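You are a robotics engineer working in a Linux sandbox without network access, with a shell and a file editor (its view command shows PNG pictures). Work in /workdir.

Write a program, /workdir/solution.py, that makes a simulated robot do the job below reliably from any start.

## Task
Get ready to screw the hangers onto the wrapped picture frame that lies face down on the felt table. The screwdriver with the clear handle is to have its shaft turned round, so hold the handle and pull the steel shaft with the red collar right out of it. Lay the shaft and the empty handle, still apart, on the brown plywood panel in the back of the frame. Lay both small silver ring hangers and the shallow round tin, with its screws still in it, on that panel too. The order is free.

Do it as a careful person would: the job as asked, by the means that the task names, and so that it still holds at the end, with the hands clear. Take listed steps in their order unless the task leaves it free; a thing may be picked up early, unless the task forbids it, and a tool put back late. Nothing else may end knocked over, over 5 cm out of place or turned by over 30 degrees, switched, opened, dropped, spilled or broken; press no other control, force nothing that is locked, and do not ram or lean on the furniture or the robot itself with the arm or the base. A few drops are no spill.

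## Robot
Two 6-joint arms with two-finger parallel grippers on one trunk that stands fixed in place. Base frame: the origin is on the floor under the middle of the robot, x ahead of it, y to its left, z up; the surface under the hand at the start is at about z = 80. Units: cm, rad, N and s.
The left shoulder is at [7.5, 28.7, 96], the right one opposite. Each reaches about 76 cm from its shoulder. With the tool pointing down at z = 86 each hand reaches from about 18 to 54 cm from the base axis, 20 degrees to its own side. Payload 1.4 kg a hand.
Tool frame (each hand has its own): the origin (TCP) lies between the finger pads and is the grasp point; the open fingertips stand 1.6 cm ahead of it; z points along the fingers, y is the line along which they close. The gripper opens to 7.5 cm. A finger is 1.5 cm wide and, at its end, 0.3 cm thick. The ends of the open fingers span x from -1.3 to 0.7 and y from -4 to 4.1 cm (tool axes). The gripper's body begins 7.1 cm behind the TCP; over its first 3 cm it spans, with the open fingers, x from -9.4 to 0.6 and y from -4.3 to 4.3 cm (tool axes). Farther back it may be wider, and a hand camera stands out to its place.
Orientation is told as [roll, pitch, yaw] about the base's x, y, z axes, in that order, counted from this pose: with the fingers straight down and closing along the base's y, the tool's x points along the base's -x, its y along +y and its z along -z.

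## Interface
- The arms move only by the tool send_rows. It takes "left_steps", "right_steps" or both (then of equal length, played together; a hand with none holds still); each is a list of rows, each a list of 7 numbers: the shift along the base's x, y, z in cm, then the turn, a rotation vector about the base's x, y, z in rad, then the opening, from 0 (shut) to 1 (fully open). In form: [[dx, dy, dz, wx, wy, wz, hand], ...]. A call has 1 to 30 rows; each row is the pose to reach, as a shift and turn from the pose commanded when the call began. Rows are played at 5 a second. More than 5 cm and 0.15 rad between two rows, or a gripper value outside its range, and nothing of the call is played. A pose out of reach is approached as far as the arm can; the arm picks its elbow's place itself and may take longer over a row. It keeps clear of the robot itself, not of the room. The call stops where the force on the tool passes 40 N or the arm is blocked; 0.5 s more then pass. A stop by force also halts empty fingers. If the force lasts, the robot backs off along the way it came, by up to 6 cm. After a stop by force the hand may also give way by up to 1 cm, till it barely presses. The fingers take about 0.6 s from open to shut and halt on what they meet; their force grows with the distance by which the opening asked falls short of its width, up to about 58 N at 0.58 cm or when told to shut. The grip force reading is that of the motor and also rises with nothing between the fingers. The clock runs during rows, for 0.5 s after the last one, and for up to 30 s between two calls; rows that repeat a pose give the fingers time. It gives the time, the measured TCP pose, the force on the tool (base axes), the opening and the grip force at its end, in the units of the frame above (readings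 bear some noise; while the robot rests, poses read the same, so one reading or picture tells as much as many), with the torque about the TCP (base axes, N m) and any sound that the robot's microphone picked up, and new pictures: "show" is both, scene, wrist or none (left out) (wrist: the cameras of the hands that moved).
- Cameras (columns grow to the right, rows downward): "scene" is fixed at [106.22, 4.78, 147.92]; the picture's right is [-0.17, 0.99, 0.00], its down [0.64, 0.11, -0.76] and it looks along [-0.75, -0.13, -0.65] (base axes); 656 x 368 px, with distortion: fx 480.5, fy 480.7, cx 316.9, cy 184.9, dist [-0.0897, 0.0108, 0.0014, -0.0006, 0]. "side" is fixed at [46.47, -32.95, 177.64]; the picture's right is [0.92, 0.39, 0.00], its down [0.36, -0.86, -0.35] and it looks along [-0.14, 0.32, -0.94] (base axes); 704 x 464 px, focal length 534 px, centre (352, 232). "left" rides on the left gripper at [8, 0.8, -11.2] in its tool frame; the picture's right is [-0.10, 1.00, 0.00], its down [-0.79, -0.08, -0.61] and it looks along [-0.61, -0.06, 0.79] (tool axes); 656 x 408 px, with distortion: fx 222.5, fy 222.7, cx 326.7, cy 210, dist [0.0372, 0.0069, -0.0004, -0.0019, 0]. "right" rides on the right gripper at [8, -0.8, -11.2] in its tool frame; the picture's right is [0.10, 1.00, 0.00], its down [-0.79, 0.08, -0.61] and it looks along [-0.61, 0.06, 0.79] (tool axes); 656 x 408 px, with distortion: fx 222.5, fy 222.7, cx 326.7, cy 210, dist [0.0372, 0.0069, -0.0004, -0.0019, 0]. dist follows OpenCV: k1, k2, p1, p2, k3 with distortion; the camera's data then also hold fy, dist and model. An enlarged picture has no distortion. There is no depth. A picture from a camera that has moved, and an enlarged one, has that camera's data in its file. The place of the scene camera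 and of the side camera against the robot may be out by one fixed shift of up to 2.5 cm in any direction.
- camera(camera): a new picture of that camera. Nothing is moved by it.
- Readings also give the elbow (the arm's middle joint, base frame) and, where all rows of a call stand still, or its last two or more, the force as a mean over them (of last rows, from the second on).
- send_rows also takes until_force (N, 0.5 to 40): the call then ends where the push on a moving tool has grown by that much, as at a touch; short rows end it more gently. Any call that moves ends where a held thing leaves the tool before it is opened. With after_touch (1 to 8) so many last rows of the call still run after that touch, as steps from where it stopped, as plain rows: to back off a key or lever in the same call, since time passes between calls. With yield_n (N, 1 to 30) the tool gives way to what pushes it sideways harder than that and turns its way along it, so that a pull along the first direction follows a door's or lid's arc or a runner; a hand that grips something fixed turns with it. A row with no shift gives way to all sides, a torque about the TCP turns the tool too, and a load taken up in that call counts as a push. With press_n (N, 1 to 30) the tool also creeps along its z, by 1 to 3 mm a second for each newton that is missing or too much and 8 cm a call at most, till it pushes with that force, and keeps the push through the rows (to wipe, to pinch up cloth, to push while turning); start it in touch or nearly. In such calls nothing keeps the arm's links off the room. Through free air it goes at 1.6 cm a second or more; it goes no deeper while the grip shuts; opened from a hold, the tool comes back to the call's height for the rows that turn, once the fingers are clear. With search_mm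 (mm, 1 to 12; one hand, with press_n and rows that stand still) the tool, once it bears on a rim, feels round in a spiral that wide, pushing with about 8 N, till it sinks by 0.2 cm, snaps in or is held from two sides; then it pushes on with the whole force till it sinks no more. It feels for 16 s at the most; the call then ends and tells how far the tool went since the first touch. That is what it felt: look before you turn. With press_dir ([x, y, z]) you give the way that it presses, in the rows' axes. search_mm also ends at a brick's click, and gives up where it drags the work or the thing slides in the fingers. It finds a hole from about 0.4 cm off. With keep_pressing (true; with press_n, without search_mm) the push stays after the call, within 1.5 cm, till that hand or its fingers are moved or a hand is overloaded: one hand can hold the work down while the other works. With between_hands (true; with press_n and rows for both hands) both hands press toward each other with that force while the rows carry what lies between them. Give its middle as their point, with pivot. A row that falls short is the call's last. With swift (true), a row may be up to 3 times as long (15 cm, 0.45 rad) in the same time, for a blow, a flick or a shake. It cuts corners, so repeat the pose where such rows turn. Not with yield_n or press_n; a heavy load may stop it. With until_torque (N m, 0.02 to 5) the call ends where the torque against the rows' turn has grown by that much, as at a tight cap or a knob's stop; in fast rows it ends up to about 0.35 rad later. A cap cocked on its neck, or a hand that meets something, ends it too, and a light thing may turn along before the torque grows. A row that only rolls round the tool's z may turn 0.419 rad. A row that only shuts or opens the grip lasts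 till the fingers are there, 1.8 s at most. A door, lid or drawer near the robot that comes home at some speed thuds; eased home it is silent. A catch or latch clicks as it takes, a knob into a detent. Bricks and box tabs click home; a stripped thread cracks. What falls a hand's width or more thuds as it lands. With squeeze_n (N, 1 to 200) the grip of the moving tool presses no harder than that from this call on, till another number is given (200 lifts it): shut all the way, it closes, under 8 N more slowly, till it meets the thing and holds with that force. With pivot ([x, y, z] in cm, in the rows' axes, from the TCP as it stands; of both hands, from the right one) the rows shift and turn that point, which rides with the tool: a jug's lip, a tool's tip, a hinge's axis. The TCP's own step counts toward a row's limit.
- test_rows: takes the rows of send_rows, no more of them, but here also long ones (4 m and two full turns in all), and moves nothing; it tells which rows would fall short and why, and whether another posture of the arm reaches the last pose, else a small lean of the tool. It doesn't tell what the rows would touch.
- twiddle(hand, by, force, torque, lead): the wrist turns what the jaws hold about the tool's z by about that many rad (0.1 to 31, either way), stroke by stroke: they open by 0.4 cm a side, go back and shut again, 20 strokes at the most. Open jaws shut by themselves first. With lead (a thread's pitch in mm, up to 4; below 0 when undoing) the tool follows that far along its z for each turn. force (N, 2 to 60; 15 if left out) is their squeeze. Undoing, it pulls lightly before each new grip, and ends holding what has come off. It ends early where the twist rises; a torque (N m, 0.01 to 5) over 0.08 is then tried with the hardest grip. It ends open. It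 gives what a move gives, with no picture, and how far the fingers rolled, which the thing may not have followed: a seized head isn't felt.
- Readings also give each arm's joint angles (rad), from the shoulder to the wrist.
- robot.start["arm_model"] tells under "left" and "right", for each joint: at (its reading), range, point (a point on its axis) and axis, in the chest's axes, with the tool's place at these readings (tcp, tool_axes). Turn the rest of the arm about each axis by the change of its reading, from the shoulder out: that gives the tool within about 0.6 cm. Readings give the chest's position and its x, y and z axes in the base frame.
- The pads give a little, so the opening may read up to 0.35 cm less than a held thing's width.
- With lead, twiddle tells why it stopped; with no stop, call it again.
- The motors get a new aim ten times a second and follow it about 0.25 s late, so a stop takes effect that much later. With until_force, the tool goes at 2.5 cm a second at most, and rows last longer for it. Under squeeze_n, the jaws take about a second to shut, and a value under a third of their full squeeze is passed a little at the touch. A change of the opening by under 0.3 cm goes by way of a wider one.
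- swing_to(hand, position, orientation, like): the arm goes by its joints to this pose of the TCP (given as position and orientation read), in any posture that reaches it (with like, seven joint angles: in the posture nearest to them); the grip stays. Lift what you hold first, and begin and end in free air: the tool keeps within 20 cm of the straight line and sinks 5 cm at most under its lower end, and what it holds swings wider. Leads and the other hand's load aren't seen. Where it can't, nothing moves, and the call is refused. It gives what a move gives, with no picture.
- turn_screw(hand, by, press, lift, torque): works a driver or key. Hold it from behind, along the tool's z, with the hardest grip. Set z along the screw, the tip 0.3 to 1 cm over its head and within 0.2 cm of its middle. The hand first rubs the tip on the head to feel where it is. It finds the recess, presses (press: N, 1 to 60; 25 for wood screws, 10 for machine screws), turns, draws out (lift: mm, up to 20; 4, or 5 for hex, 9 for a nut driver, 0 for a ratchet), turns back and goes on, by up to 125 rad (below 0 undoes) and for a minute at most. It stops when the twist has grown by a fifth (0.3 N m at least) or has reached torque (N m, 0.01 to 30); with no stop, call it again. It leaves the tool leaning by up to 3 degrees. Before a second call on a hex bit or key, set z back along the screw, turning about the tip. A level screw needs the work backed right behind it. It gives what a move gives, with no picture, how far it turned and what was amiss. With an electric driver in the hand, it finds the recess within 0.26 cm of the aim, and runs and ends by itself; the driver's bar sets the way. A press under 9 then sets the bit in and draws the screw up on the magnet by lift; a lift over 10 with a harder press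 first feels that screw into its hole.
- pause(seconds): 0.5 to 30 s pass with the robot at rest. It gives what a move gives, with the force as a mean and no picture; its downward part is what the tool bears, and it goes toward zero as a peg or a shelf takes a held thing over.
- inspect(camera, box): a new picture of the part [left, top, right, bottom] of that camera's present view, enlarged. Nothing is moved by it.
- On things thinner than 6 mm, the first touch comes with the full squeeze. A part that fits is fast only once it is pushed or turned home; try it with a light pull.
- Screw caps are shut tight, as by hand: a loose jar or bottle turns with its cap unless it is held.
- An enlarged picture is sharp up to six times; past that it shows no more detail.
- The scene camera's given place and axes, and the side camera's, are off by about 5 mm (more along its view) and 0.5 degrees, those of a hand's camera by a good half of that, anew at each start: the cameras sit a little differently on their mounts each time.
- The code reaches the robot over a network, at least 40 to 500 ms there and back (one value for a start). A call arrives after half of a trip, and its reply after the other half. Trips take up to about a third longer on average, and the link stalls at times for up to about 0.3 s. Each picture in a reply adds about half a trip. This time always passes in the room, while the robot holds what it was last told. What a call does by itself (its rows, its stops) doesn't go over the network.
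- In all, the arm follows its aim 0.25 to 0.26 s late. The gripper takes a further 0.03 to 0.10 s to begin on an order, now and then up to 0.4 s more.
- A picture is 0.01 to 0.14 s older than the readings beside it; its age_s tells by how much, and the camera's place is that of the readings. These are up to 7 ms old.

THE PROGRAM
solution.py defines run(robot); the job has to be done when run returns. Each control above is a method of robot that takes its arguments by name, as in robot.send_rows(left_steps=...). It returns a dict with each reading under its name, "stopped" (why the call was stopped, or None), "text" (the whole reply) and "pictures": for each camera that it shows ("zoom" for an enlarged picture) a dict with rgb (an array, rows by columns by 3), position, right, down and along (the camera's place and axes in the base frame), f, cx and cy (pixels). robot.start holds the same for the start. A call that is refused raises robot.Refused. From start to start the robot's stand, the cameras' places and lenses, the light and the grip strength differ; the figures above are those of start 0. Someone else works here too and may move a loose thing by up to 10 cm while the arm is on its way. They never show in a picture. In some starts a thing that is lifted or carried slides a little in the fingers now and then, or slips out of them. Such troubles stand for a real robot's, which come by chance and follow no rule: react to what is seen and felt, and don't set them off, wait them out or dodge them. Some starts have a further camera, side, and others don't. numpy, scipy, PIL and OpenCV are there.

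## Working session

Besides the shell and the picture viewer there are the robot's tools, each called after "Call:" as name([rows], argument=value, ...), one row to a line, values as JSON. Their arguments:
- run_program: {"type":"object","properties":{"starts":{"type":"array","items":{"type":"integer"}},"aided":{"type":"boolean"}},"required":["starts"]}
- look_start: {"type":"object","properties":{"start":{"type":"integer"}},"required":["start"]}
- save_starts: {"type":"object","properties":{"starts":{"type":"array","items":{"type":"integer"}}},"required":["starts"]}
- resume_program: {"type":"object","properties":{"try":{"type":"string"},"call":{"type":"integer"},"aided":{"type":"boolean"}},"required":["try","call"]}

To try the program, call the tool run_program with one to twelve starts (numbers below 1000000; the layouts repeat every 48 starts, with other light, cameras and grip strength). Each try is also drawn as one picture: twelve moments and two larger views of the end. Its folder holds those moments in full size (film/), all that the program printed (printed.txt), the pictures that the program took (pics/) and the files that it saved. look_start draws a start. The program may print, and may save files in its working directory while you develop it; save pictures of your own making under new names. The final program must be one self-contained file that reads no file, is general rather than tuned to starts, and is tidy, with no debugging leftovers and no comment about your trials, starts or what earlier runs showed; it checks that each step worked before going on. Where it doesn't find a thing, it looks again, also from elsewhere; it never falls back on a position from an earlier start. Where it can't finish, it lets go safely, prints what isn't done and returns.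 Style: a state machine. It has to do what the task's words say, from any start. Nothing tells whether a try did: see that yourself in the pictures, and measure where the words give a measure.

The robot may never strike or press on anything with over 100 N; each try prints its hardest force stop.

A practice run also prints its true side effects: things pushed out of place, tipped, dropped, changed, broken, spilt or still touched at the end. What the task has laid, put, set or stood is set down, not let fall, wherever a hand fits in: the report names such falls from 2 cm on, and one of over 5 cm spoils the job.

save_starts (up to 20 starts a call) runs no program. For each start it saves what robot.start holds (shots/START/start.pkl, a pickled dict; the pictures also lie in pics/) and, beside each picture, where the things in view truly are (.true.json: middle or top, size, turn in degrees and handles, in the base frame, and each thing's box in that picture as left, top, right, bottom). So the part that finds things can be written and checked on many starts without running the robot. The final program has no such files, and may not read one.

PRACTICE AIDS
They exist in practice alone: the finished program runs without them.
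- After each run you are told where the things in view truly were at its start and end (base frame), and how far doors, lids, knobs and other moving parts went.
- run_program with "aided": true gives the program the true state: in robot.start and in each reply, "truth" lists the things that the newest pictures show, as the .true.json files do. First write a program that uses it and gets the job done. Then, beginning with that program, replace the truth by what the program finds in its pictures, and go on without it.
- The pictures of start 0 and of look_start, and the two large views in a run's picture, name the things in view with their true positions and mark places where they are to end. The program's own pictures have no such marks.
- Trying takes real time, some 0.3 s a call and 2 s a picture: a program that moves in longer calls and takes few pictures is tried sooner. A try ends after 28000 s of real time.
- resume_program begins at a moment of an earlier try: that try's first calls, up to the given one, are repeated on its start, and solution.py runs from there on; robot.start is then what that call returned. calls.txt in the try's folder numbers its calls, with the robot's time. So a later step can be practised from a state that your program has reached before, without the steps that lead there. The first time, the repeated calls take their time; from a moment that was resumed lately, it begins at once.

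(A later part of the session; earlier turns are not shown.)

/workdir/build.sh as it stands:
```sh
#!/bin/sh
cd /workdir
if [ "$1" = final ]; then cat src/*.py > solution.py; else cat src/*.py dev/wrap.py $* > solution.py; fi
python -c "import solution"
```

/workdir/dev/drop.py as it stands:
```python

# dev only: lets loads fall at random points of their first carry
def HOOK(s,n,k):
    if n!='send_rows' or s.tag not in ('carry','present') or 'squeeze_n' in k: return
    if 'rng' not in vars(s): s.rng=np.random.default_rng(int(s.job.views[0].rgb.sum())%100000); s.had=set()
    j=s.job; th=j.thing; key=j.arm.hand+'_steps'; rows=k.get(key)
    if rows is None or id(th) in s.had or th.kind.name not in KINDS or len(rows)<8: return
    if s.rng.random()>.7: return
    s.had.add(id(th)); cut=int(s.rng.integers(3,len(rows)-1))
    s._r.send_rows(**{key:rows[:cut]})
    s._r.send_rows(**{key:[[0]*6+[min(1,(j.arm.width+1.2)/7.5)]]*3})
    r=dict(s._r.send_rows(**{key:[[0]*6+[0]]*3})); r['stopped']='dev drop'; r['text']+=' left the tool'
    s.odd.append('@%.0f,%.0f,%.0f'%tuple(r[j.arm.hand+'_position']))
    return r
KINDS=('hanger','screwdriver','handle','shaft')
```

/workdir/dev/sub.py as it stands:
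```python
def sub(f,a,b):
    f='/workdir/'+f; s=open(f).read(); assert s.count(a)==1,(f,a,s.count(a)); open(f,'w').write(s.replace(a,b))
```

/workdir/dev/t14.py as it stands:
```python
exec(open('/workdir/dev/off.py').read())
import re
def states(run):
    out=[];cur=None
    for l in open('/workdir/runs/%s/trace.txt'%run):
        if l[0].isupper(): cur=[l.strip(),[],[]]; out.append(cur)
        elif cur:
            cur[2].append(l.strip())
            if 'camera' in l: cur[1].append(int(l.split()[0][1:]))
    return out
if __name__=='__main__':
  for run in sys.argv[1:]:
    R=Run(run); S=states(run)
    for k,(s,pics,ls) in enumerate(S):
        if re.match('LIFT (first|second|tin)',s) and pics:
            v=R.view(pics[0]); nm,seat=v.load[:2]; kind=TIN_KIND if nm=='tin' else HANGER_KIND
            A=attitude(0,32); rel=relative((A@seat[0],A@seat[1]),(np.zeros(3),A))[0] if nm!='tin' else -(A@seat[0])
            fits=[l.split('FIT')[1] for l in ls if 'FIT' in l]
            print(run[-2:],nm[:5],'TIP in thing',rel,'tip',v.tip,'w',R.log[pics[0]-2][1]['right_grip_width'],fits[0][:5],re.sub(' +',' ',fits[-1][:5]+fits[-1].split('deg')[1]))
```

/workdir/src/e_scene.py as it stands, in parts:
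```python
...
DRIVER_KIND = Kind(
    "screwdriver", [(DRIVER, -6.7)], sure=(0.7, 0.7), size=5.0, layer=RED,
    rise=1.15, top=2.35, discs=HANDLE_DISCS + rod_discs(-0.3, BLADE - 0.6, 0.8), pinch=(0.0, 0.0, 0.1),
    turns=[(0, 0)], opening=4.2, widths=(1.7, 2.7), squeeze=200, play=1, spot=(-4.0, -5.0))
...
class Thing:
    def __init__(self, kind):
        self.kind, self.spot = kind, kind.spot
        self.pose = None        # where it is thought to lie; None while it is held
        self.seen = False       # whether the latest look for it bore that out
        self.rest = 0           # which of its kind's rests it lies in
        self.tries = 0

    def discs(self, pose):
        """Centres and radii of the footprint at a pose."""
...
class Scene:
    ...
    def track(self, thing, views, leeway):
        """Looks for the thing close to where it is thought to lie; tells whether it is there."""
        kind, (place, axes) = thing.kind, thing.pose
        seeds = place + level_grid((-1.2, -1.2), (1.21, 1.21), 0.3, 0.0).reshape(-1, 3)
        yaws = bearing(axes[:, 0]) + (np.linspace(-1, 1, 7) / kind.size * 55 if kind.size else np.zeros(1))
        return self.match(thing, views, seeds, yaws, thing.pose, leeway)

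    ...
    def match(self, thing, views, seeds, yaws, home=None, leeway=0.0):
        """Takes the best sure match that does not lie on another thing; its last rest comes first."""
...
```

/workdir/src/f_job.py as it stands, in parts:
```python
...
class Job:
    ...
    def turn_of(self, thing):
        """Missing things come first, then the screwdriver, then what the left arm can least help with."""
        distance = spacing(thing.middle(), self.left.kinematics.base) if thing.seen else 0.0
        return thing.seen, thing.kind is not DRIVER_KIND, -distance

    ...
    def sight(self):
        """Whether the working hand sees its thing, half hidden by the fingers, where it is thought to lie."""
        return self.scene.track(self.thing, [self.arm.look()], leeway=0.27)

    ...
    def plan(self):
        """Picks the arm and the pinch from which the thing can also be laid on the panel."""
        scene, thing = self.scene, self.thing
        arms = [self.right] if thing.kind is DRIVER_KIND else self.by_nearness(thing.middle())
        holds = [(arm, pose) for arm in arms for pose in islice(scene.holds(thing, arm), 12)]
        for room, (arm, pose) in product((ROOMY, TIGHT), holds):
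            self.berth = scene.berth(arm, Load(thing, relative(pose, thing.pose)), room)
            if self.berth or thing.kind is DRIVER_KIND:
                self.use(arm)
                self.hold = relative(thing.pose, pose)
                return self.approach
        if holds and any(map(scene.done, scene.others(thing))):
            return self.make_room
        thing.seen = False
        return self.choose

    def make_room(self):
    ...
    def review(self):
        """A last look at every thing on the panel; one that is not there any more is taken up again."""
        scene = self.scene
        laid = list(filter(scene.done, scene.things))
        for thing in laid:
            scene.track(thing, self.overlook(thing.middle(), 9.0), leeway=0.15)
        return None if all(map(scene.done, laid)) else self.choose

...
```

View /workdir/runs/019_start16/film.png

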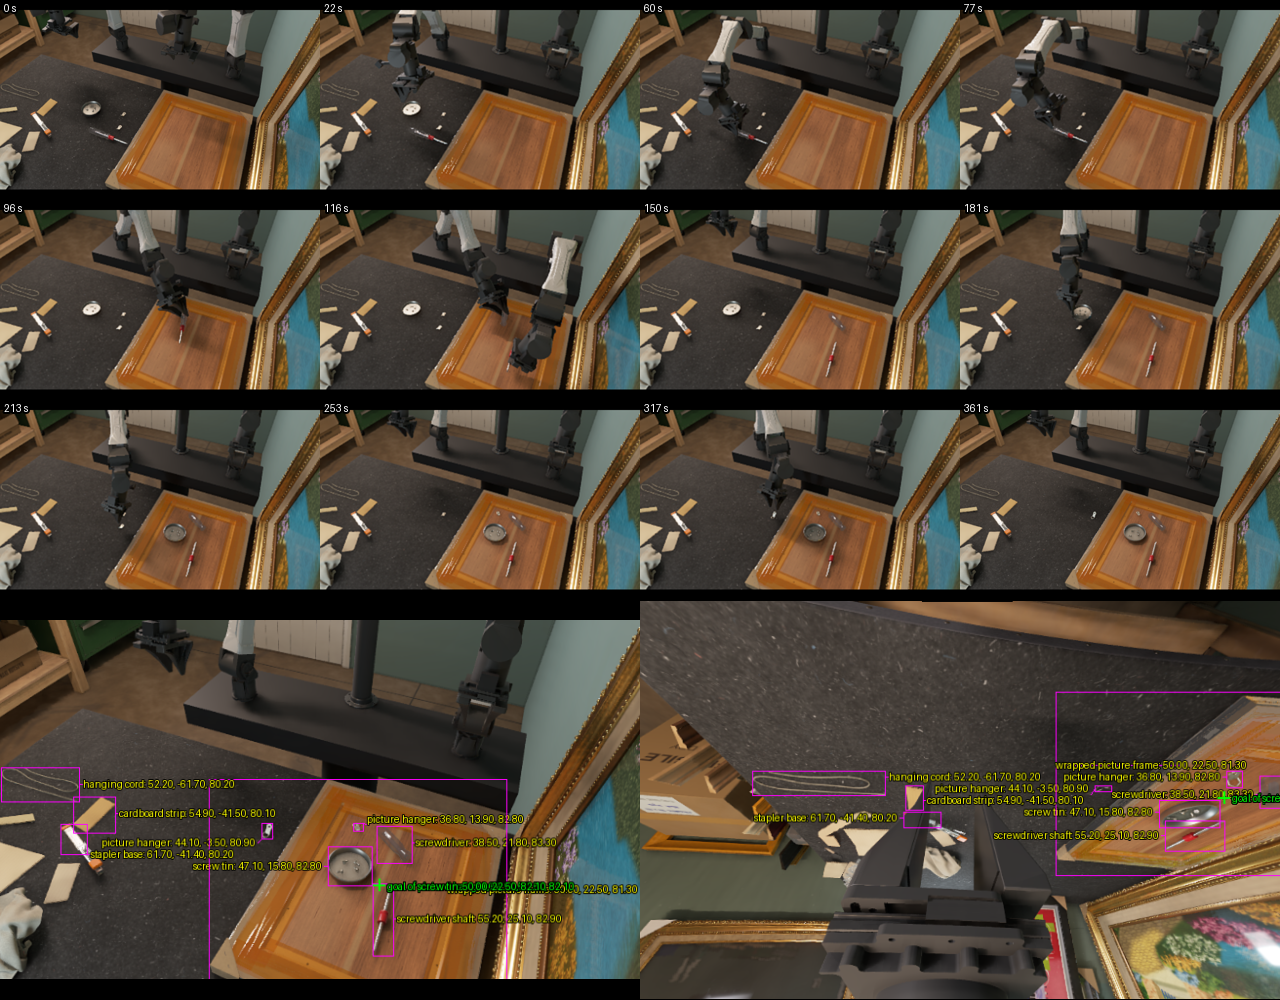

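```bash
cd /workdir && cat dev/ov.py; cat src/c_shapes.py
```

```text
exec(open('/workdir/dev/t14.py').read().split("if __name__")[0])
# ov.py ncols zoom half run:regex ... : overlay of the best match on the pictures of these states
n,z,half=map(int,sys.argv[1:4]); ims=[]
KINDS={k.name:k for k in (HANGER_KIND,TIN_KIND,DRIVER_KIND,HANDLE_KIND,SHAFT_KIND)}
for a in sys.argv[4:]:
    run,pat=a.split(':'); R=Run(run)
    for name,idx,ls in states(run):
        if not re.match(pat,name): continue
        i=None
        for l in ls:
            if 'camera' in l: i=int(l.split()[0][1:])
            m=re.search(r'SEE (\w+) (\w+) rest (\d) ([-\d.]+)/\d@\[(.*?)\] y(-?\d+)',l)
            if m and i and (len(sys.argv[4].split('|'))==1 or True):
                pose=lay([float(x) for x in m[5].split()],float(m[6]))
                im=overlay(R.view(i),KINDS[m[1]].rests[int(m[3])][0],pose,z=z,half=half)
                cv2.putText(im,'%s %s %s %s r%s'%(run.split('start')[1],name[:4],m[1][:4],m[4],m[3]),(3,14),0,.5,(255,255,0)); ims.append(im)
while len(ims)%n: ims.append(ims[0]*0)
show(np.vstack([np.hstack(ims[k:k+n]) for k in range(0,len(ims),n)]))

# ---------------------------------------------------------------- shapes and finding them

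SHINE, RED, PALE, WOOD = range(4)   # picture layers for steel, the collar, the panel, the frame
PANEL = np.array([17.0, 12.0])      # half sizes of the plywood panel and of the whole frame
FRAME = np.array([24.9, 20.2])
PANEL_RISE, FRAME_RISE = 2.1, 2.6   # their heights over the felt
TIN_RADIUS, TIN_HEIGHT = 4.1, 1.4
HANDLE_RADIUS, COLLAR_RADIUS = 1.17, 0.78
BUTT, MOUTH, BLADE, INNER_BLADE = -10.1, -1.1, 7.2, -7.6    # along the driver, from the collar


def layers(view):
    if view.layers is None:
        r, g, b = cv2.split(np.log(cv2.GaussianBlur(view.rgb.astype(np.float32), (0, 0), 0.6) + 10))
        view.layers = np.dstack([b - 1.5 * np.maximum(r - b - 0.3, 0), r - g, b - g, r])
    return view.layers


def flat_edge(points, outward, weight, contrast, layer=SHINE, reach=9.0):
    """Outline points of a flat part that is brighter than its ground."""
    points = np.asarray(points, float)
    rest = np.tile([0, 0, weight / len(points), contrast, layer, reach], (len(points), 1))
    return np.c_[points, np.broadcast_to(outward, points.shape), rest]


def arc_edge(centre, radius, start, end, count, weight, contrast, hole=False):
    spokes = np.array([heading(a) for a in start + (np.arange(count) + 0.5) * (end - start) / count])
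    return flat_edge(centre + radius * spokes, -spokes if hole else spokes, weight, contrast,
                     reach=radius if hole else 9.0)


def rod_edges(a, b, radius, count, weight, contrast, layer=SHINE):
    """Both flanks of a round rod from a to b."""
    a, b = np.array(a, float), np.array(b, float)
    points = a + (np.arange(count)[:, None] + 0.5) / count * (b - a)
    return np.array([[*p, *unit(b - a), side, radius, weight / count / 2, contrast, layer, 9.0]
                     for p in points for side in (-1, 1)])


class Shape:
    """A thing's outline as 3-D edge samples, to be laid over pictures."""

    def __init__(self, *edges):
        self.table = np.vstack(edges).astype(np.float32)

    def lying(self, up, length):
        """The shape at rest on z = 0 with this side up, centred, and with its length along x."""
        up = unit(np.array(up, float))
        across = unit(np.cross(up, length))
        axes = np.array([np.cross(across, up), across, up])
        points, ways = self.table[:, :3] @ axes.T, self.table[:, 3:6] @ axes.T
        low, high = points.min(axis=0), points.max(axis=0)
        return Shape(np.c_[points - np.r_[(low + high)[:2] / 2, low[2] - 0.1], ways, self.table[:, 6:]])

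    def score(self, views, places, axes, slack, home=None):
        """For each pose, how well the outline meets edges in the views: 1 fully, 0 not at all.

        With a home, the pose that is expected, each centimetre away from it costs a little.
        """
        side, radius, weight, contrast, layer, reach = self.table[:, 6:].T
        weight = weight / weight.sum()
        turned = axes.transpose(0, 2, 1)
        points = places[:, None] + self.table[:, :3] @ turned
        ways = self.table[:, 3:6] @ turned
        total, seen, sharpest, fullest = (np.zeros(len(places)) for _ in range(4))
        for view in views:
            flank = np.cross(ways, points - view.eye)
            flank *= (side / (np.linalg.norm(flank, axis=-1) + 1e-9))[..., None]
            outward = np.where(side[:, None] == 0, ways, flank)
            grain = np.abs(view.grain(places)) + 1e-3
            step = np.minimum(np.maximum(slack, 1.3 * grain[:, None]), reach)
            inside = np.where(side == 0, -step, np.maximum(radius - step, 0))
            a, free_a = view.sample(layers(view), points + outward * inside[..., None])
            b, free_b = view.sample(layers(view), points + outward * (radius + step)[..., None])
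            rise = (a - b)[:, np.arange(len(layer)), layer.astype(int)]
            free = (free_a & free_b) * weight
            trust = 1 / (grain**2 + 0.1**2)
            total += trust * np.sum(free * np.tanh(rise / contrast), axis=1)
            seen += trust * free.sum(axis=1)
            sharpest = np.maximum(sharpest, trust * (free.sum(axis=1) > 0.1))
            fullest = np.maximum(fullest, free.sum(axis=1))
        scores = total / np.maximum(seen, 0.7 * sharpest + 1e-9) * np.minimum(1, fullest / 0.4)
        if home:
            scores -= 0.07 * np.linalg.norm(points - home[0] - self.table[:, :3] @ home[1].T, axis=-1).mean(axis=1)
        return scores


def hanger_shapes():
    """The hanger's ring stands at a fixed angle: it rests on its plate, its ring, its ends or a side."""
    hole, along = np.array([-0.45, 0, 0.1]), np.linspace(0.05, 0.9, 4)
    edges = [arc_edge(hole, 0.68, 60, 300, 12, 3, 0.2), arc_edge(hole, 0.2, 0, 360, 6, 0.7, 0.2, hole=True)]
    for s in (-1, 1):
        edges.append(flat_edge([(x, 0.56 * s, 0.1) for x in along], [0, s, 0], 1, 0.2))
        edges.append(rod_edges((1.1, 0.6 * s, 0.26), (1.55, 0.68 * s, 0.9), 0.11, 3, 0.8, 0.3))
        edges.append(rod_edges((1.55, 0.68 * s, 0.9), (1.93, 0, 1.33), 0.11, 3, 0.9, 0.3))
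    ups = (0, 0, 1), (-0.79, 0, 0.61), (0.37, 0, -0.93), (0, 1, 0.13), (0, -1, 0.13)
    return [Shape(*edges).lying(up, (0.93, 0, 0.37)) for up in ups]


def driver_shapes():
    def rod(a, b, *rest):
        return rod_edges((a, 0, 0), (b, 0, 0), *rest)

    def dome(x, way, radius, weight, contrast, layer=SHINE):
        return np.array([[x, 0, 0, *heading(90 + a), -way, radius, weight / 3, contrast, layer, 9.0]
                         for a in (-30, 0, 30)])

    collar = [rod(-0.9, 1.0, COLLAR_RADIUS, 4, 2, 0.3, RED), rod(1.6, 6.2, 0.29, 8, 2, 0.25),
              dome(0.5, 1, COLLAR_RADIUS, 0.6, 0.3, RED), dome(-0.4, -1, COLLAR_RADIUS, 0.4, 0.3, RED)]
    grip = [rod(-9.2, -3.9, HANDLE_RADIUS, 10, 4, 0.15), rod(-1.8, -1.2, HANDLE_RADIUS, 1, 0.6, 0.15),
            dome(BUTT + 1.05, -1, 1.1, 2, 0.15)]
    return (Shape(*collar, *grip), Shape(*collar, rod(-6.6, -1.8, 0.29, 8, 2, 0.25)),
            Shape(*grip, dome(MOUTH - 0.9, 1, 1.05, 1, 0.15)), Shape(*collar))


def panel_shape():
    along = np.linspace(-0.9, 0.9, 10)
    edges = []
    for (x, y), z, weight, layer in ((PANEL, 0.2, 2, PALE), (FRAME, 0.3, 1, WOOD)):
        for s in (-1, 1):
            edges.append(flat_edge([(x * t, y * s, z) for t in along], [0, s, 0], weight, 0.3, layer))
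            edges.append(flat_edge([(x * s, y * t, z) for t in along], [s, 0, 0], weight, 0.3, layer))
    return Shape(*edges)


def refine(shape, views, pose, freedoms, steps, slack=0.0, home=None):
    """Pattern search from a pose along the given twists; returns the best pose and its score."""
    count = len(freedoms)
    taps = np.linspace(-2, 2, 5) if count <= 3 else np.linspace(-1, 1, 3)
    moves = np.stack(np.meshgrid(*[taps] * count), -1).reshape(-1, count)
    moves = moves[np.argsort(np.abs(moves).sum(axis=1))] @ np.array(freedoms, float)
    for step in steps:
        places, axes = pose[0] + step * moves[:, :3], turn(step * moves[:, 3:]) @ pose[1]
        scores = shape.score(views, places, axes, max(slack, step), home)
        best = int(np.argmax(scores))
        pose = places[best], axes[best]
    return pose, float(scores[best])


def search(shape, views, seeds, yaws, size, steps, keep, slack=0.0, home=None):
    """The best level poses of a shape, grown from seed places and yaws, best first."""
    if not len(seeds):
        return []
    places = np.repeat(seeds, len(yaws), axis=0)
    axes = np.tile(turn(np.radians(yaws)[:, None] * UP), (len(seeds), 1, 1))
    scores = np.concatenate([shape.score(views, places[i:i + 4000], axes[i:i + 4000], max(slack, steps[0]), home)
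                             for i in range(0, len(places), 4000)])
    freedoms = [[1, 0, 0, 0, 0, 0], [0, 1, 0, 0, 0, 0]] + ([[0, 0, 0, 0, 0, 1 / size]] if size else [])
    found = []
    for _ in range(keep):
        best = int(np.argmax(scores))
        if scores[best] < 0.05:
            break
        found.append(refine(shape, views, (places[best], axes[best]), freedoms, steps, slack, home))
        alike = axes[:, :, 0] @ axes[best, :, 0] > 0.5
        scores[alike & (np.linalg.norm(places - places[best], axis=1) < 1.5)] = -1
    return sorted(found, key=lambda entry: -entry[1])


def blobs(views, grid, layer, count):
    """Places on a grid, and close around them, where small patches stand out in a layer."""
    total, trust = np.zeros(grid.shape[:2]), np.full(grid.shape[:2], 1e-9)
    step = grid[1, 0, 0] - grid[0, 0, 0]
    disc = cv2.getStructuringElement(cv2.MORPH_ELLIPSE, (int(1.2 / step) * 2 + 1,) * 2)
    for view in views:
        image, seen = view.sample(layers(view), grid)
        image = np.where(seen, cv2.blur(image[..., layer], (2, 2)), np.float32(9))
        weight = seen / (view.grain(grid) ** 2 + 0.1**2) ** 2
        total += weight * np.minimum(cv2.morphologyEx(image, cv2.MORPH_TOPHAT, disc), 0.7)
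        trust += weight
    mean = cv2.GaussianBlur((total / trust).astype(np.float32), (0, 0), 0.45 / step)
    tops = (mean >= cv2.dilate(mean, disc)) & (mean > 0.05)
    around = level_grid((-0.5, -0.5), (0.51, 0.51), 0.25, 0.0).reshape(-1, 3)
    return (grid[tops][np.argsort(-mean[tops])[:count], None] + around).reshape(-1, 3)


HANGERS = hanger_shapes()
DRIVER, SHAFT, HANDLE, COLLAR = driver_shapes()
TIN = Shape(arc_edge(TIN_HEIGHT * UP, TIN_RADIUS + 0.03, 0, 360, 36, 1, 0.25))
PLYWOOD = panel_shape()


def find_fingertips(view, opening):
    """The point TIP as the camera really sees it, from the fingers against wood; or None."""
    smooth = cv2.GaussianBlur(view.rgb, (0, 0), 1.0)
    woody = warmth(smooth) + np.log(smooth[..., 0] + 12.0)
    reach = int(0.07 * view.lens[0, 0])
    corners = []
    for s in (-1, 1):
        guess = view.project(view.pose[0] + view.pose[1] @ (TIP + [0, s * (opening + TIP_THICKNESS) / 2, 0]))
        left, top = np.maximum(guess.astype(int) - reach, 0)
        patch = woody[top:top + int(2.5 * reach), left:left + 2 * reach]
        finger, wood = np.percentile(patch, [4, 55])
        _, labels, stats, _ = cv2.connectedComponentsWithStats((patch < (finger + wood) / 2).astype(np.uint8))
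        if wood - finger < 0.35:
            return None
        rows, columns = np.nonzero(labels == 1 + np.argmax(stats[1:, cv2.CC_STAT_AREA]))
        end = rows <= rows.min() + 0.005 * view.lens[0, 0]
        corners.append((left + columns[end].mean(), top + rows.min()))
    a, b = view.rays(corners) @ view.pose[1]
    near, far = np.linalg.lstsq(np.c_[-a, b], np.array([0, opening + TIP_THICKNESS, 0]), rcond=None)[0]
    return view.mount[0] + (near * a + far * b) / 2
```

```bash
cd /workdir && sed -n 360,400p runs/019_start16/trace.txt | cut -c1-170; cat dev/crops.py
```

```text
LOST hanger left [44.01 -4.58 84.32]
BACK_OFF hanger left [44.01 -4.58 84.32]
  #143 l t 277.5 n 5 [44.19, -3.29, 85.98] F [0.4, -0.3, -0.3] w 3.19 0.0 
  #144 l t 279.1 n 5 [41.75, -3.02, 90.44] F [0.1, 1.5, -2.2] w 3.19 0.2 
    miss [0.15 0.21 0.2 ] 
SEEK hanger left [41.6  -4.29 88.8 ]
  #145 l t 284.3 n 23 [21.84, 30.29, 103.83] F [0.5, -1.1, -2.1] w 3.19 0.1 
    miss [ 0.05 -0.13  0.35] 
  #146 r t 289.2 n 21 [40.74, -3.89, 93.17] F [-5.4, -3.5, -1.5] w 3.1 0.0 
    miss [-0.22  0.19  0.45] 
  #147 camera right
    SEE hanger True rest 1 0.92/1@[43.67 -4.58 80.  ] y-7 0.71/2@[32.06  8.85 82.6 ] y80 1.0s
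PLAN hanger right [40.58 -5.94 91.43]
    berth hanger (array([40.35, 15.62, 82.25]), 68, 32) 0.0s
APPROACH hanger right [40.58 -5.94 91.43]
  #148 r t 294.7 n 16 [42.55, -2.47, 86.24] F [-4.2, -4.3, 0.6] w 3.1 0.0 
    miss [ 0.17  0.1  -0.05] 
  #149 camera right
    SEE hanger True rest 1 0.57/0@[43.81 -4.69 80.  ] y5 0.38/1@[43.31 -4.73 80.  ] y5 0.1s
GRASP hanger right [42.73 -4.29 84.11]
  #150 r t 296.9 n 5 [42.3, -2.98, 84.57] F [3.0, 3.4, -0.7] w 3.1 0.0 
    miss [-0.17  0.05 -0.18] 
    settle [-0.17  0.05 -0.18]
  #151 r t 298.5 n 5 [42.4, -2.97, 82.54] F [0.4, 1.3, 1.8] w 3.1 0.2 
    miss [-0.06  0.08  0.18] 
  #152 camera right
    SEE hanger False rest 1 0.44/0@[44.05 -4.69 80.  ] y4 0.41/2@[44.1  -4.69 80.  ] y43 0.1s
BACK_OFF hanger right [42.49 -4.57 80.3 ]
  #153 r t 300.7 n 5 [42.4, -2.99, 82.53] F [0.0, 1.0, 2.1] w 3.1 0.1 
  #154 r t 302.3 n 5 [39.76, -3.49, 86.69] F [2.0, 1.7, -0.8] w 3.1 0.0 
    miss [-0.   -0.19 -0.09] 
SEEK hanger right [39.86 -5.06 84.45]
  #155 r t 304.9 n 10 [41.85, -4.4, 92.96] F [-5.4, -3.7, -2.7] w 3.1 0.1 
    miss [-0.02  0.07  0.23] 
  #156 camera right
    SEE hanger True rest 1 0.91/0@[43.65 -4.55 80.  ] y-10 0.57/0@[56.21  6.85 82.6 ] y150 0.2s
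PLAN hanger right [41.26 -6.17 91.22]
    berth hanger (array([40.35, 15.62, 82.25]), 68, 32) 0.0s
APPROACH hanger right [41.26 -6.17 91.22]
  #157 r t 308.9 n 12 [42.67, -2.4, 86.34] F [0.0, 0.2, 2.1] w 3.1 0.1 
    miss [0.3  0.1  0.07] 
exec(open('/workdir/dev/t14.py').read().split("if __name__")[0])
# crops.py run x y z first_call : enlarged crops of one place in all close pictures from that call on
R=Run(sys.argv[1]); P=np.array(list(map(float,sys.argv[2:5]))); ims=[]
for i in sorted(R.placed):
    if i<int(sys.argv[5]): continue
    v=R.view(i); u=v.project(P).astype(int)
    if 25<u[0]<631 and 25<u[1]<383 and v.grain(P)<.11 and v.clear[u[1],u[0]] and len(ims)<12:
        im=cv2.resize(v.rgb[u[1]-25:u[1]+25,u[0]-25:u[0]+25],None,fx=4,fy=4,interpolation=cv2.INTER_CUBIC); cv2.putText(im,'%d %s'%(i,(v.eye-P).round()),(3,14),0,.45,(255,255,0)); ims.append(im)
while len(ims)%4: ims.append(ims[0]*0)
show(np.vstack([np.hstack(ims[k:k+4]) for k in range(0,len(ims),4)]))
```

```bash
cd /workdir && python dev/crops.py 019_start16 43.7 -4.6 80.6 147
```

```text
(no output)
```

View /workdir/view/a.png

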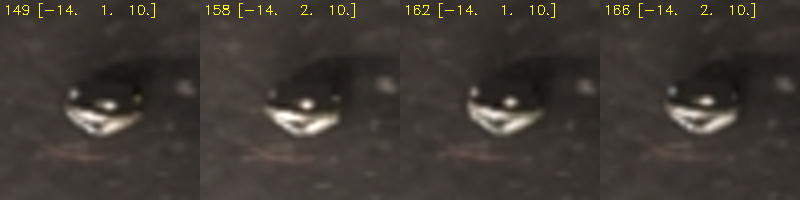

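```bash
cd /workdir && grep  "^[A-Z]\|SEE" runs/019_start17/trace.txt | sed 's/  */ /g' | cut -c1-130 | sed -n '12,200p'
```

```text
 SEE screwdriver True rest 0 0.76/0@[ 57.13 -11.09 81.15] y91 0.44/0@[ 56.3 -11.14 81.15] y92 0.0s
LIFT screwdriver right [ 57.52 -17.74 80.19]
PRESENT screwdriver right [ 57.57 -17.92 82.62]
LOST screwdriver right [ 54.18 -12.9 83.72]
BACK_OFF screwdriver right [ 54.18 -12.9 83.72]
SEEK screwdriver right [ 54.05 -15.62 88.17]
 SEE screwdriver True rest 0 0.95/0@[56.46 -6.02 81.15] y75 0.56/0@[56.65 -5.45 81.15] y-105 0.1s
PLAN screwdriver right [52.43 -8.85 91.6 ]
SEEK screwdriver right [52.43 -8.85 91.6 ]
 SEE screwdriver True rest 0 0.87/0@[56.63 -6.29 81.15] y74 0.56/0@[55.63 -3.45 83.75] y178 0.2s
PLAN screwdriver right [53.6 -8.65 91.19]
SEEK screwdriver right [53.6 -8.65 91.19]
 SEE screwdriver True rest 0 0.89/0@[56.55 -7.11 81.15] y73 0.55/0@[56.3 -6.81 81.15] y-101 0.2s
PLAN screwdriver right [53.67 -8.8 91.14]
APPROACH screwdriver right [53.67 -8.8 91.14]
 SEE screwdriver True rest 0 0.54/0@[55.71 -6.65 81.15] y79 0.37/0@[55.41 -8.19 81.15] y78 0.0s
GRASP screwdriver right [ 54.72 -13.37 84.37]
 SEE screwdriver True rest 0 0.54/0@[55.55 -6.61 81.15] y79 0.51/0@[56.5 -6.76 81.15] y77 0.0s
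LIFT screwdriver right [ 54.53 -13.1 80.3 ]
PRESENT screwdriver right [ 53.57 -13.36 81.13]
PRESENT screwdriver right [45.67 0.3 84.62]
EYE_COLLAR screwdriver right [38.99 12.37 85.28]
PINCH_STEEL screwdriver right [38.96 12.37 85.25]
PULL screwdriver right [38.83 12.44 85.26]
PART screwdriver right [36.98 12.46 85.11]
CARRY shaft left [58.29 10.25 83.32]
LOST shaft left [58.21 14.65 85.28]
BACK_OFF shaft left [58.21 14.65 85.28]
CARRY handle right [36.89 12.43 85.14]
LOST handle right [36.77 17.43 86. ]
BACK_OFF handle right [36.77 17.43 86. ]
SEEK shaft right [35.4 14.34 89.01]
 SEE shaft True rest 0 0.96/0@[54.95 12.37 82.88] y-4 0.95/0@[54.96 12.37 82.88] y176 0.1s
SEEK handle left [52.75 16.23 93.39]
 SEE handle True rest 0 0.99/0@[40.09 23.32 83.27] y43 0.99/0@[31.59 15.94 83.77] y-139 1.3s
PLAN tin left [34.64 19.02 93.05]
APPROACH tin right [ 23.87 -36.07 101.07]
 SEE tin True rest 0 0.86/0@[ 47.2 -27.51 80. ] y0 0.13/0@[ 48.22 -28.22 80. ] y0 0.0s
GRASP tin right [ 46.8 -31.5 84.48]
 SEE tin True rest 0 0.58/0@[ 47.1 -27.23 80. ] y0 0.17/0@[ 48.4 -28.41 80. ] y0 0.0s
LIFT tin right [ 47.09 -31.09 80.51]
CARRY tin right [ 46.35 -30.94 81.92]
CARRY tin right [ 45.26 -15.48 84.48]
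CARRY tin right [44.37 0.33 84.36]
SET_DOWN tin right [44.15 8.29 83.96]
 SEE tin True rest 0 0.78/0@[41.39 11.46 82.1 ] y46 0.48/0@[41.7 12.4 82.1] y46 0.0s
PLAN hanger right [42.27 6.52 86.02]
APPROACH hanger right [42.27 6.52 86.02]
 SEE hanger True rest 1 0.68/1@[ 52.02 -11.44 80. ] y3 0.41/4@[ 52.44 -12.22 80. ] y-55 0.1s
PLAN hanger right [ 52.1 -11.55 84.32]
APPROACH hanger right [ 52.1 -11.55 84.32]
 SEE hanger True rest 1 0.70/0@[ 52.02 -11.5 80. ] y13 0.42/4@[ 53.25 -11.38 80. ] y13 0.1s
GRASP hanger right [ 51.13 -11.54 84.18]
 SEE hanger False rest 1 0.50/3@[ 51.89 -10.81 80. ] y82 0.49/0@[ 52.26 -11.41 80. ] y4 0.1s
BACK_OFF hanger right [ 50.83 -11.7 80.13]
SEEK hanger right [ 48.21 -12.53 83.94]
 SEE hanger True rest 1 0.99/1@[ 44.23 -13.41 80. ] y-3 0.99/4@[ 44.05 -13.41 80. ] y0 1.1s
PLAN hanger right [ 49.12 -12.37 91.4 ]
APPROACH hanger right [ 49.12 -12.37 91.4 ]
 SEE hanger True rest 1 0.56/0@[ 52.03 -11.47 80. ] y6 0.37/3@[ 52.39 -12.16 80. ] y-53 0.1s
GRASP hanger right [ 51.09 -11.25 84.54]
 SEE hanger True rest 1 0.57/0@[ 52.18 -11.47 80. ] y13 0.48/2@[ 52.6 -11.41 80. ] y17 0.1s
LIFT hanger right [ 51.09 -11.5 80.15]
CARRY hanger right [ 50.93 -11.63 81.8 ]
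CARRY hanger right [46.39 3.49 84.43]
LOST hanger right [43.7 13.13 84.95]
BACK_OFF hanger right [43.7 13.13 84.95]
SEEK hanger right [41.65 11.2 88.38]
 SEE hanger False rest 1 0.74/3@[52.45 12.12 82.1 ] y153 0.73/1@[58.43 11.74 82.1 ] y-163 1.3s
 SEE hanger False rest 1 0.72/0@[26.05 0.91 82.6 ] y153 0.70/1@[45.24 12.05 82.1 ] y-90 1.1s
 SEE hanger False rest 1 0.76/2@[49.65 12.5 82.1 ] y-36 0.65/4@[44.77 14.56 82.1 ] y-10 1.0s
 SEE hanger False rest 1 0.68/0@[45.66 14. 82.1 ] y47 0.63/4@[56.72 17.09 82.1 ] y3 1.0s
 SEE hanger False rest 1 0.68/3@[53.31 12.95 82.1 ] y24 0.66/1@[49.54 30.35 82.6 ] y-7 1.1s
 SEE hanger False rest 1 0.72/4@[44.55 14.6 82.1 ] y-18 0.72/3@[28.23 1.12 82.6 ] y-165 1.1s
 SEE hanger True rest 1 0.80/0@[45.76 14.88 82.1 ] y-21 0.72/3@[51.56 13.04 82.1 ] y21 1.3s
PLAN hanger left [37.12 23.15 92.88]
APPROACH hanger right [ 23.95 -35.99 100.94]
 SEE hanger True rest 0 0.99/0@[ 44.01 -13.42 80. ] y0 0.0s
GRASP hanger right [ 44.91 -13.42 84.32]
 SEE hanger True rest 0 0.94/0@[ 44.01 -13.42 80. ] y0 0.34/0@[ 45.23 -12.74 80. ] y39 0.0s
LIFT hanger right [ 44.98 -13.29 80.07]
CARRY hanger right [ 44.8 -13.47 81.8 ]
CARRY hanger right [38.74 1.07 84.05]
SET_DOWN hanger right [35.87 8.41 83.55]
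 SEE hanger True rest 0 0.99/0@[35.33 8.02 82.1 ] y36 0.35/0@[34.51 7.5 82.1 ] y21 0.0s
PLAN handle right [33.69 6.71 85.77]
APPROACH handle left [ 22.15 29.79 102.28]
 SEE handle True rest 0 0.96/0@[40.33 23.34 83.27] y42 0.89/0@[41.31 24.12 83.27] y41 0.0s
GRASP handle left [35.67 19.02 86.28]
 SEE handle True rest 0 0.95/0@[39.76 22.98 83.27] y42 0.89/0@[41.45 24.35 83.27] y41 0.0s
LIFT handle left [35.36 19.03 82.32]
CARRY handle left [35.25 19.09 84.13]
CARRY handle left [37.88 21.27 84.24]
SET_DOWN handle left [38.91 21.77 83.35]
 SEE handle True rest 0 0.85/0@[44.27 20.23 83.27] y-15 0.85/0@[45.36 20.2 83.27] y-13 0.0s
REVIEW handle left [36.82 22.48 86.68]
 SEE shaft True rest 0 0.94/0@[55.04 12.43 82.88] y-4 0.31/0@[54.67 13.06 82.88] y-13 0.0s
 SEE handle True rest 0 0.91/0@[45.26 20.29 83.27] y-14 0.60/0@[42.67 21.73 83.27] y-4 0.0s
 SEE tin True rest 0 0.96/0@[41.24 11.22 82.1 ] y46 0.26/0@[41.88 11.34 82.1 ] y46 0.0s
 SEE hanger False rest 1 0.56/0@[45.73 14.07 82.1 ] y47 0.50/0@[45.7 14.76 82.1 ] y-30 0.1s
 SEE hanger True rest 0 0.99/0@[35.3 7.96 82.1 ] y37 0.37/0@[33.88 6.79 82.1 ] y63 0.0s
SEEK hanger left [32.93 9.58 90.89]
 SEE hanger False rest 1 0.78/4@[35.37 7.91 82.1 ] y39 0.74/0@[45.67 13.93 82.1 ] y44 1.0s
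 SEE hanger False rest 1 0.96/4@[35.46 7.88 82.1 ] y22 0.77/1@[35.46 7.88 82.1 ] y14 1.0s
 SEE hanger False rest 1 0.83/4@[35.31 8.08 82.1 ] y30 0.70/4@[31.7 5.22 82.6 ] y123 1.3s
 SEE hanger True rest 1 0.79/0@[45.57 13.94 82.1 ] y50 0.73/4@[39.5 1.8 82.6] y109 1.5s
REVIEW hanger left [49.93 15.84 93.2 ]
 SEE shaft True rest 0 0.94/0@[55.04 12.43 82.88] y-4 0.31/0@[54.76 13.02 82.88] y-13 0.0s
 SEE handle True rest 0 0.96/0@[45.29 20.26 83.27] y-14 0.73/0@[46.45 20.16 83.27] y-12 0.0s
 SEE tin True rest 0 0.96/0@[41.24 11.22 82.1 ] y46 0.0s
 SEE hanger True rest 1 0.62/0@[45.63 13.94 82.1 ] y50 0.55/2@[45.36 14.54 82.1 ] y36 0.1s
 SEE hanger True rest 0 0.99/0@[35.3 7.96 82.1 ] y37 0.45/0@[34.63 6.97 82.1 ] y83 0.0s
FINISH hanger left [32.84 9.8 90.79]
```

```bash
cd /workdir && python - <<'E'
exec(open('dev/sub.py').read())
sub('src/e_scene.py','''        """Looks for the thing close to where it is thought to lie; tells whether it is there."""
''','''        """Looks for the thing close to where it is thought to lie; tells whether it is there.

        Bare steel can mirror something dark, so a little less of it need show with every try.
        """
''')
sub('src/e_scene.py',"return self.match(thing, views, seeds, yaws, thing.pose, leeway)","return self.match(thing, views, seeds, yaws, thing.pose, leeway + 0.03 * thing.tries)")
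sub('src/f_job.py',"leeway=0.27","leeway=0.25")
sub('src/f_job.py',"leeway=0.15","leeway=0.13")
sub('src/e_scene.py',"        self.tries = 0\n","        self.tries = 0\n        self.blocked = 0        # how often no hand could get at it\n")
sub('src/f_job.py','''        """Missing things come first, then the screwdriver, then what the left arm can least help with."""
''','''        """Missing things first, blocked ones last; else the screwdriver, then what lies farthest to the right."""
''')
sub('src/f_job.py',"return thing.seen, thing.kind is not DRIVER_KIND, -distance","return thing.seen, thing.blocked, thing.kind is not DRIVER_KIND, -distance")
sub('src/f_job.py','''            return self.make_room
        thing.seen = False
''','''            return self.make_room
        thing.seen = False
        thing.blocked += 1
''')
E
./build.sh dev/drop.py; cat dev/tins.py
```

```text
exec(open('/workdir/dev/t14.py').read().split("if __name__")[0])
# tins.py runs : the tin's floor from above, before each carry; below it the grip width of that carry
rows=[]
for run in sys.argv[1:]:
    R=Run(run); S=states(run); a=[]
    for k,s in enumerate(S):
        if s[0].startswith('APPROACH tin'):
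            m=re.search(r'@\[(.*?)\]',[l for l in s[2] if 'SEE' in l][0]+'@[0 0 0]'); c=np.array([float(x) for x in m[1].split()])
            im=mosaic([R.view(s[1][0])],c[:2]-4.2,c[:2]+4.2,.08,c[2]+.4)[::-1,::-1][:104,:104].copy()
            w=[re.search(r' w ([\d.]+)',l)[1] for q in S[k+1:k+4] if q[0].startswith(('LIFT','CARRY')) for l in q[2] if ' w ' in l]
            cv2.putText(im,' '.join(x[1:] for x in w),(1,100),0,.4,(255,255,0)); a.append(im)
    rows.append(np.hstack(a))
w=max(r.shape[1] for r in rows)
show(np.vstack([cv2.copyMakeBorder(r,0,0,0,w-r.shape[1],0) for r in rows]))
```

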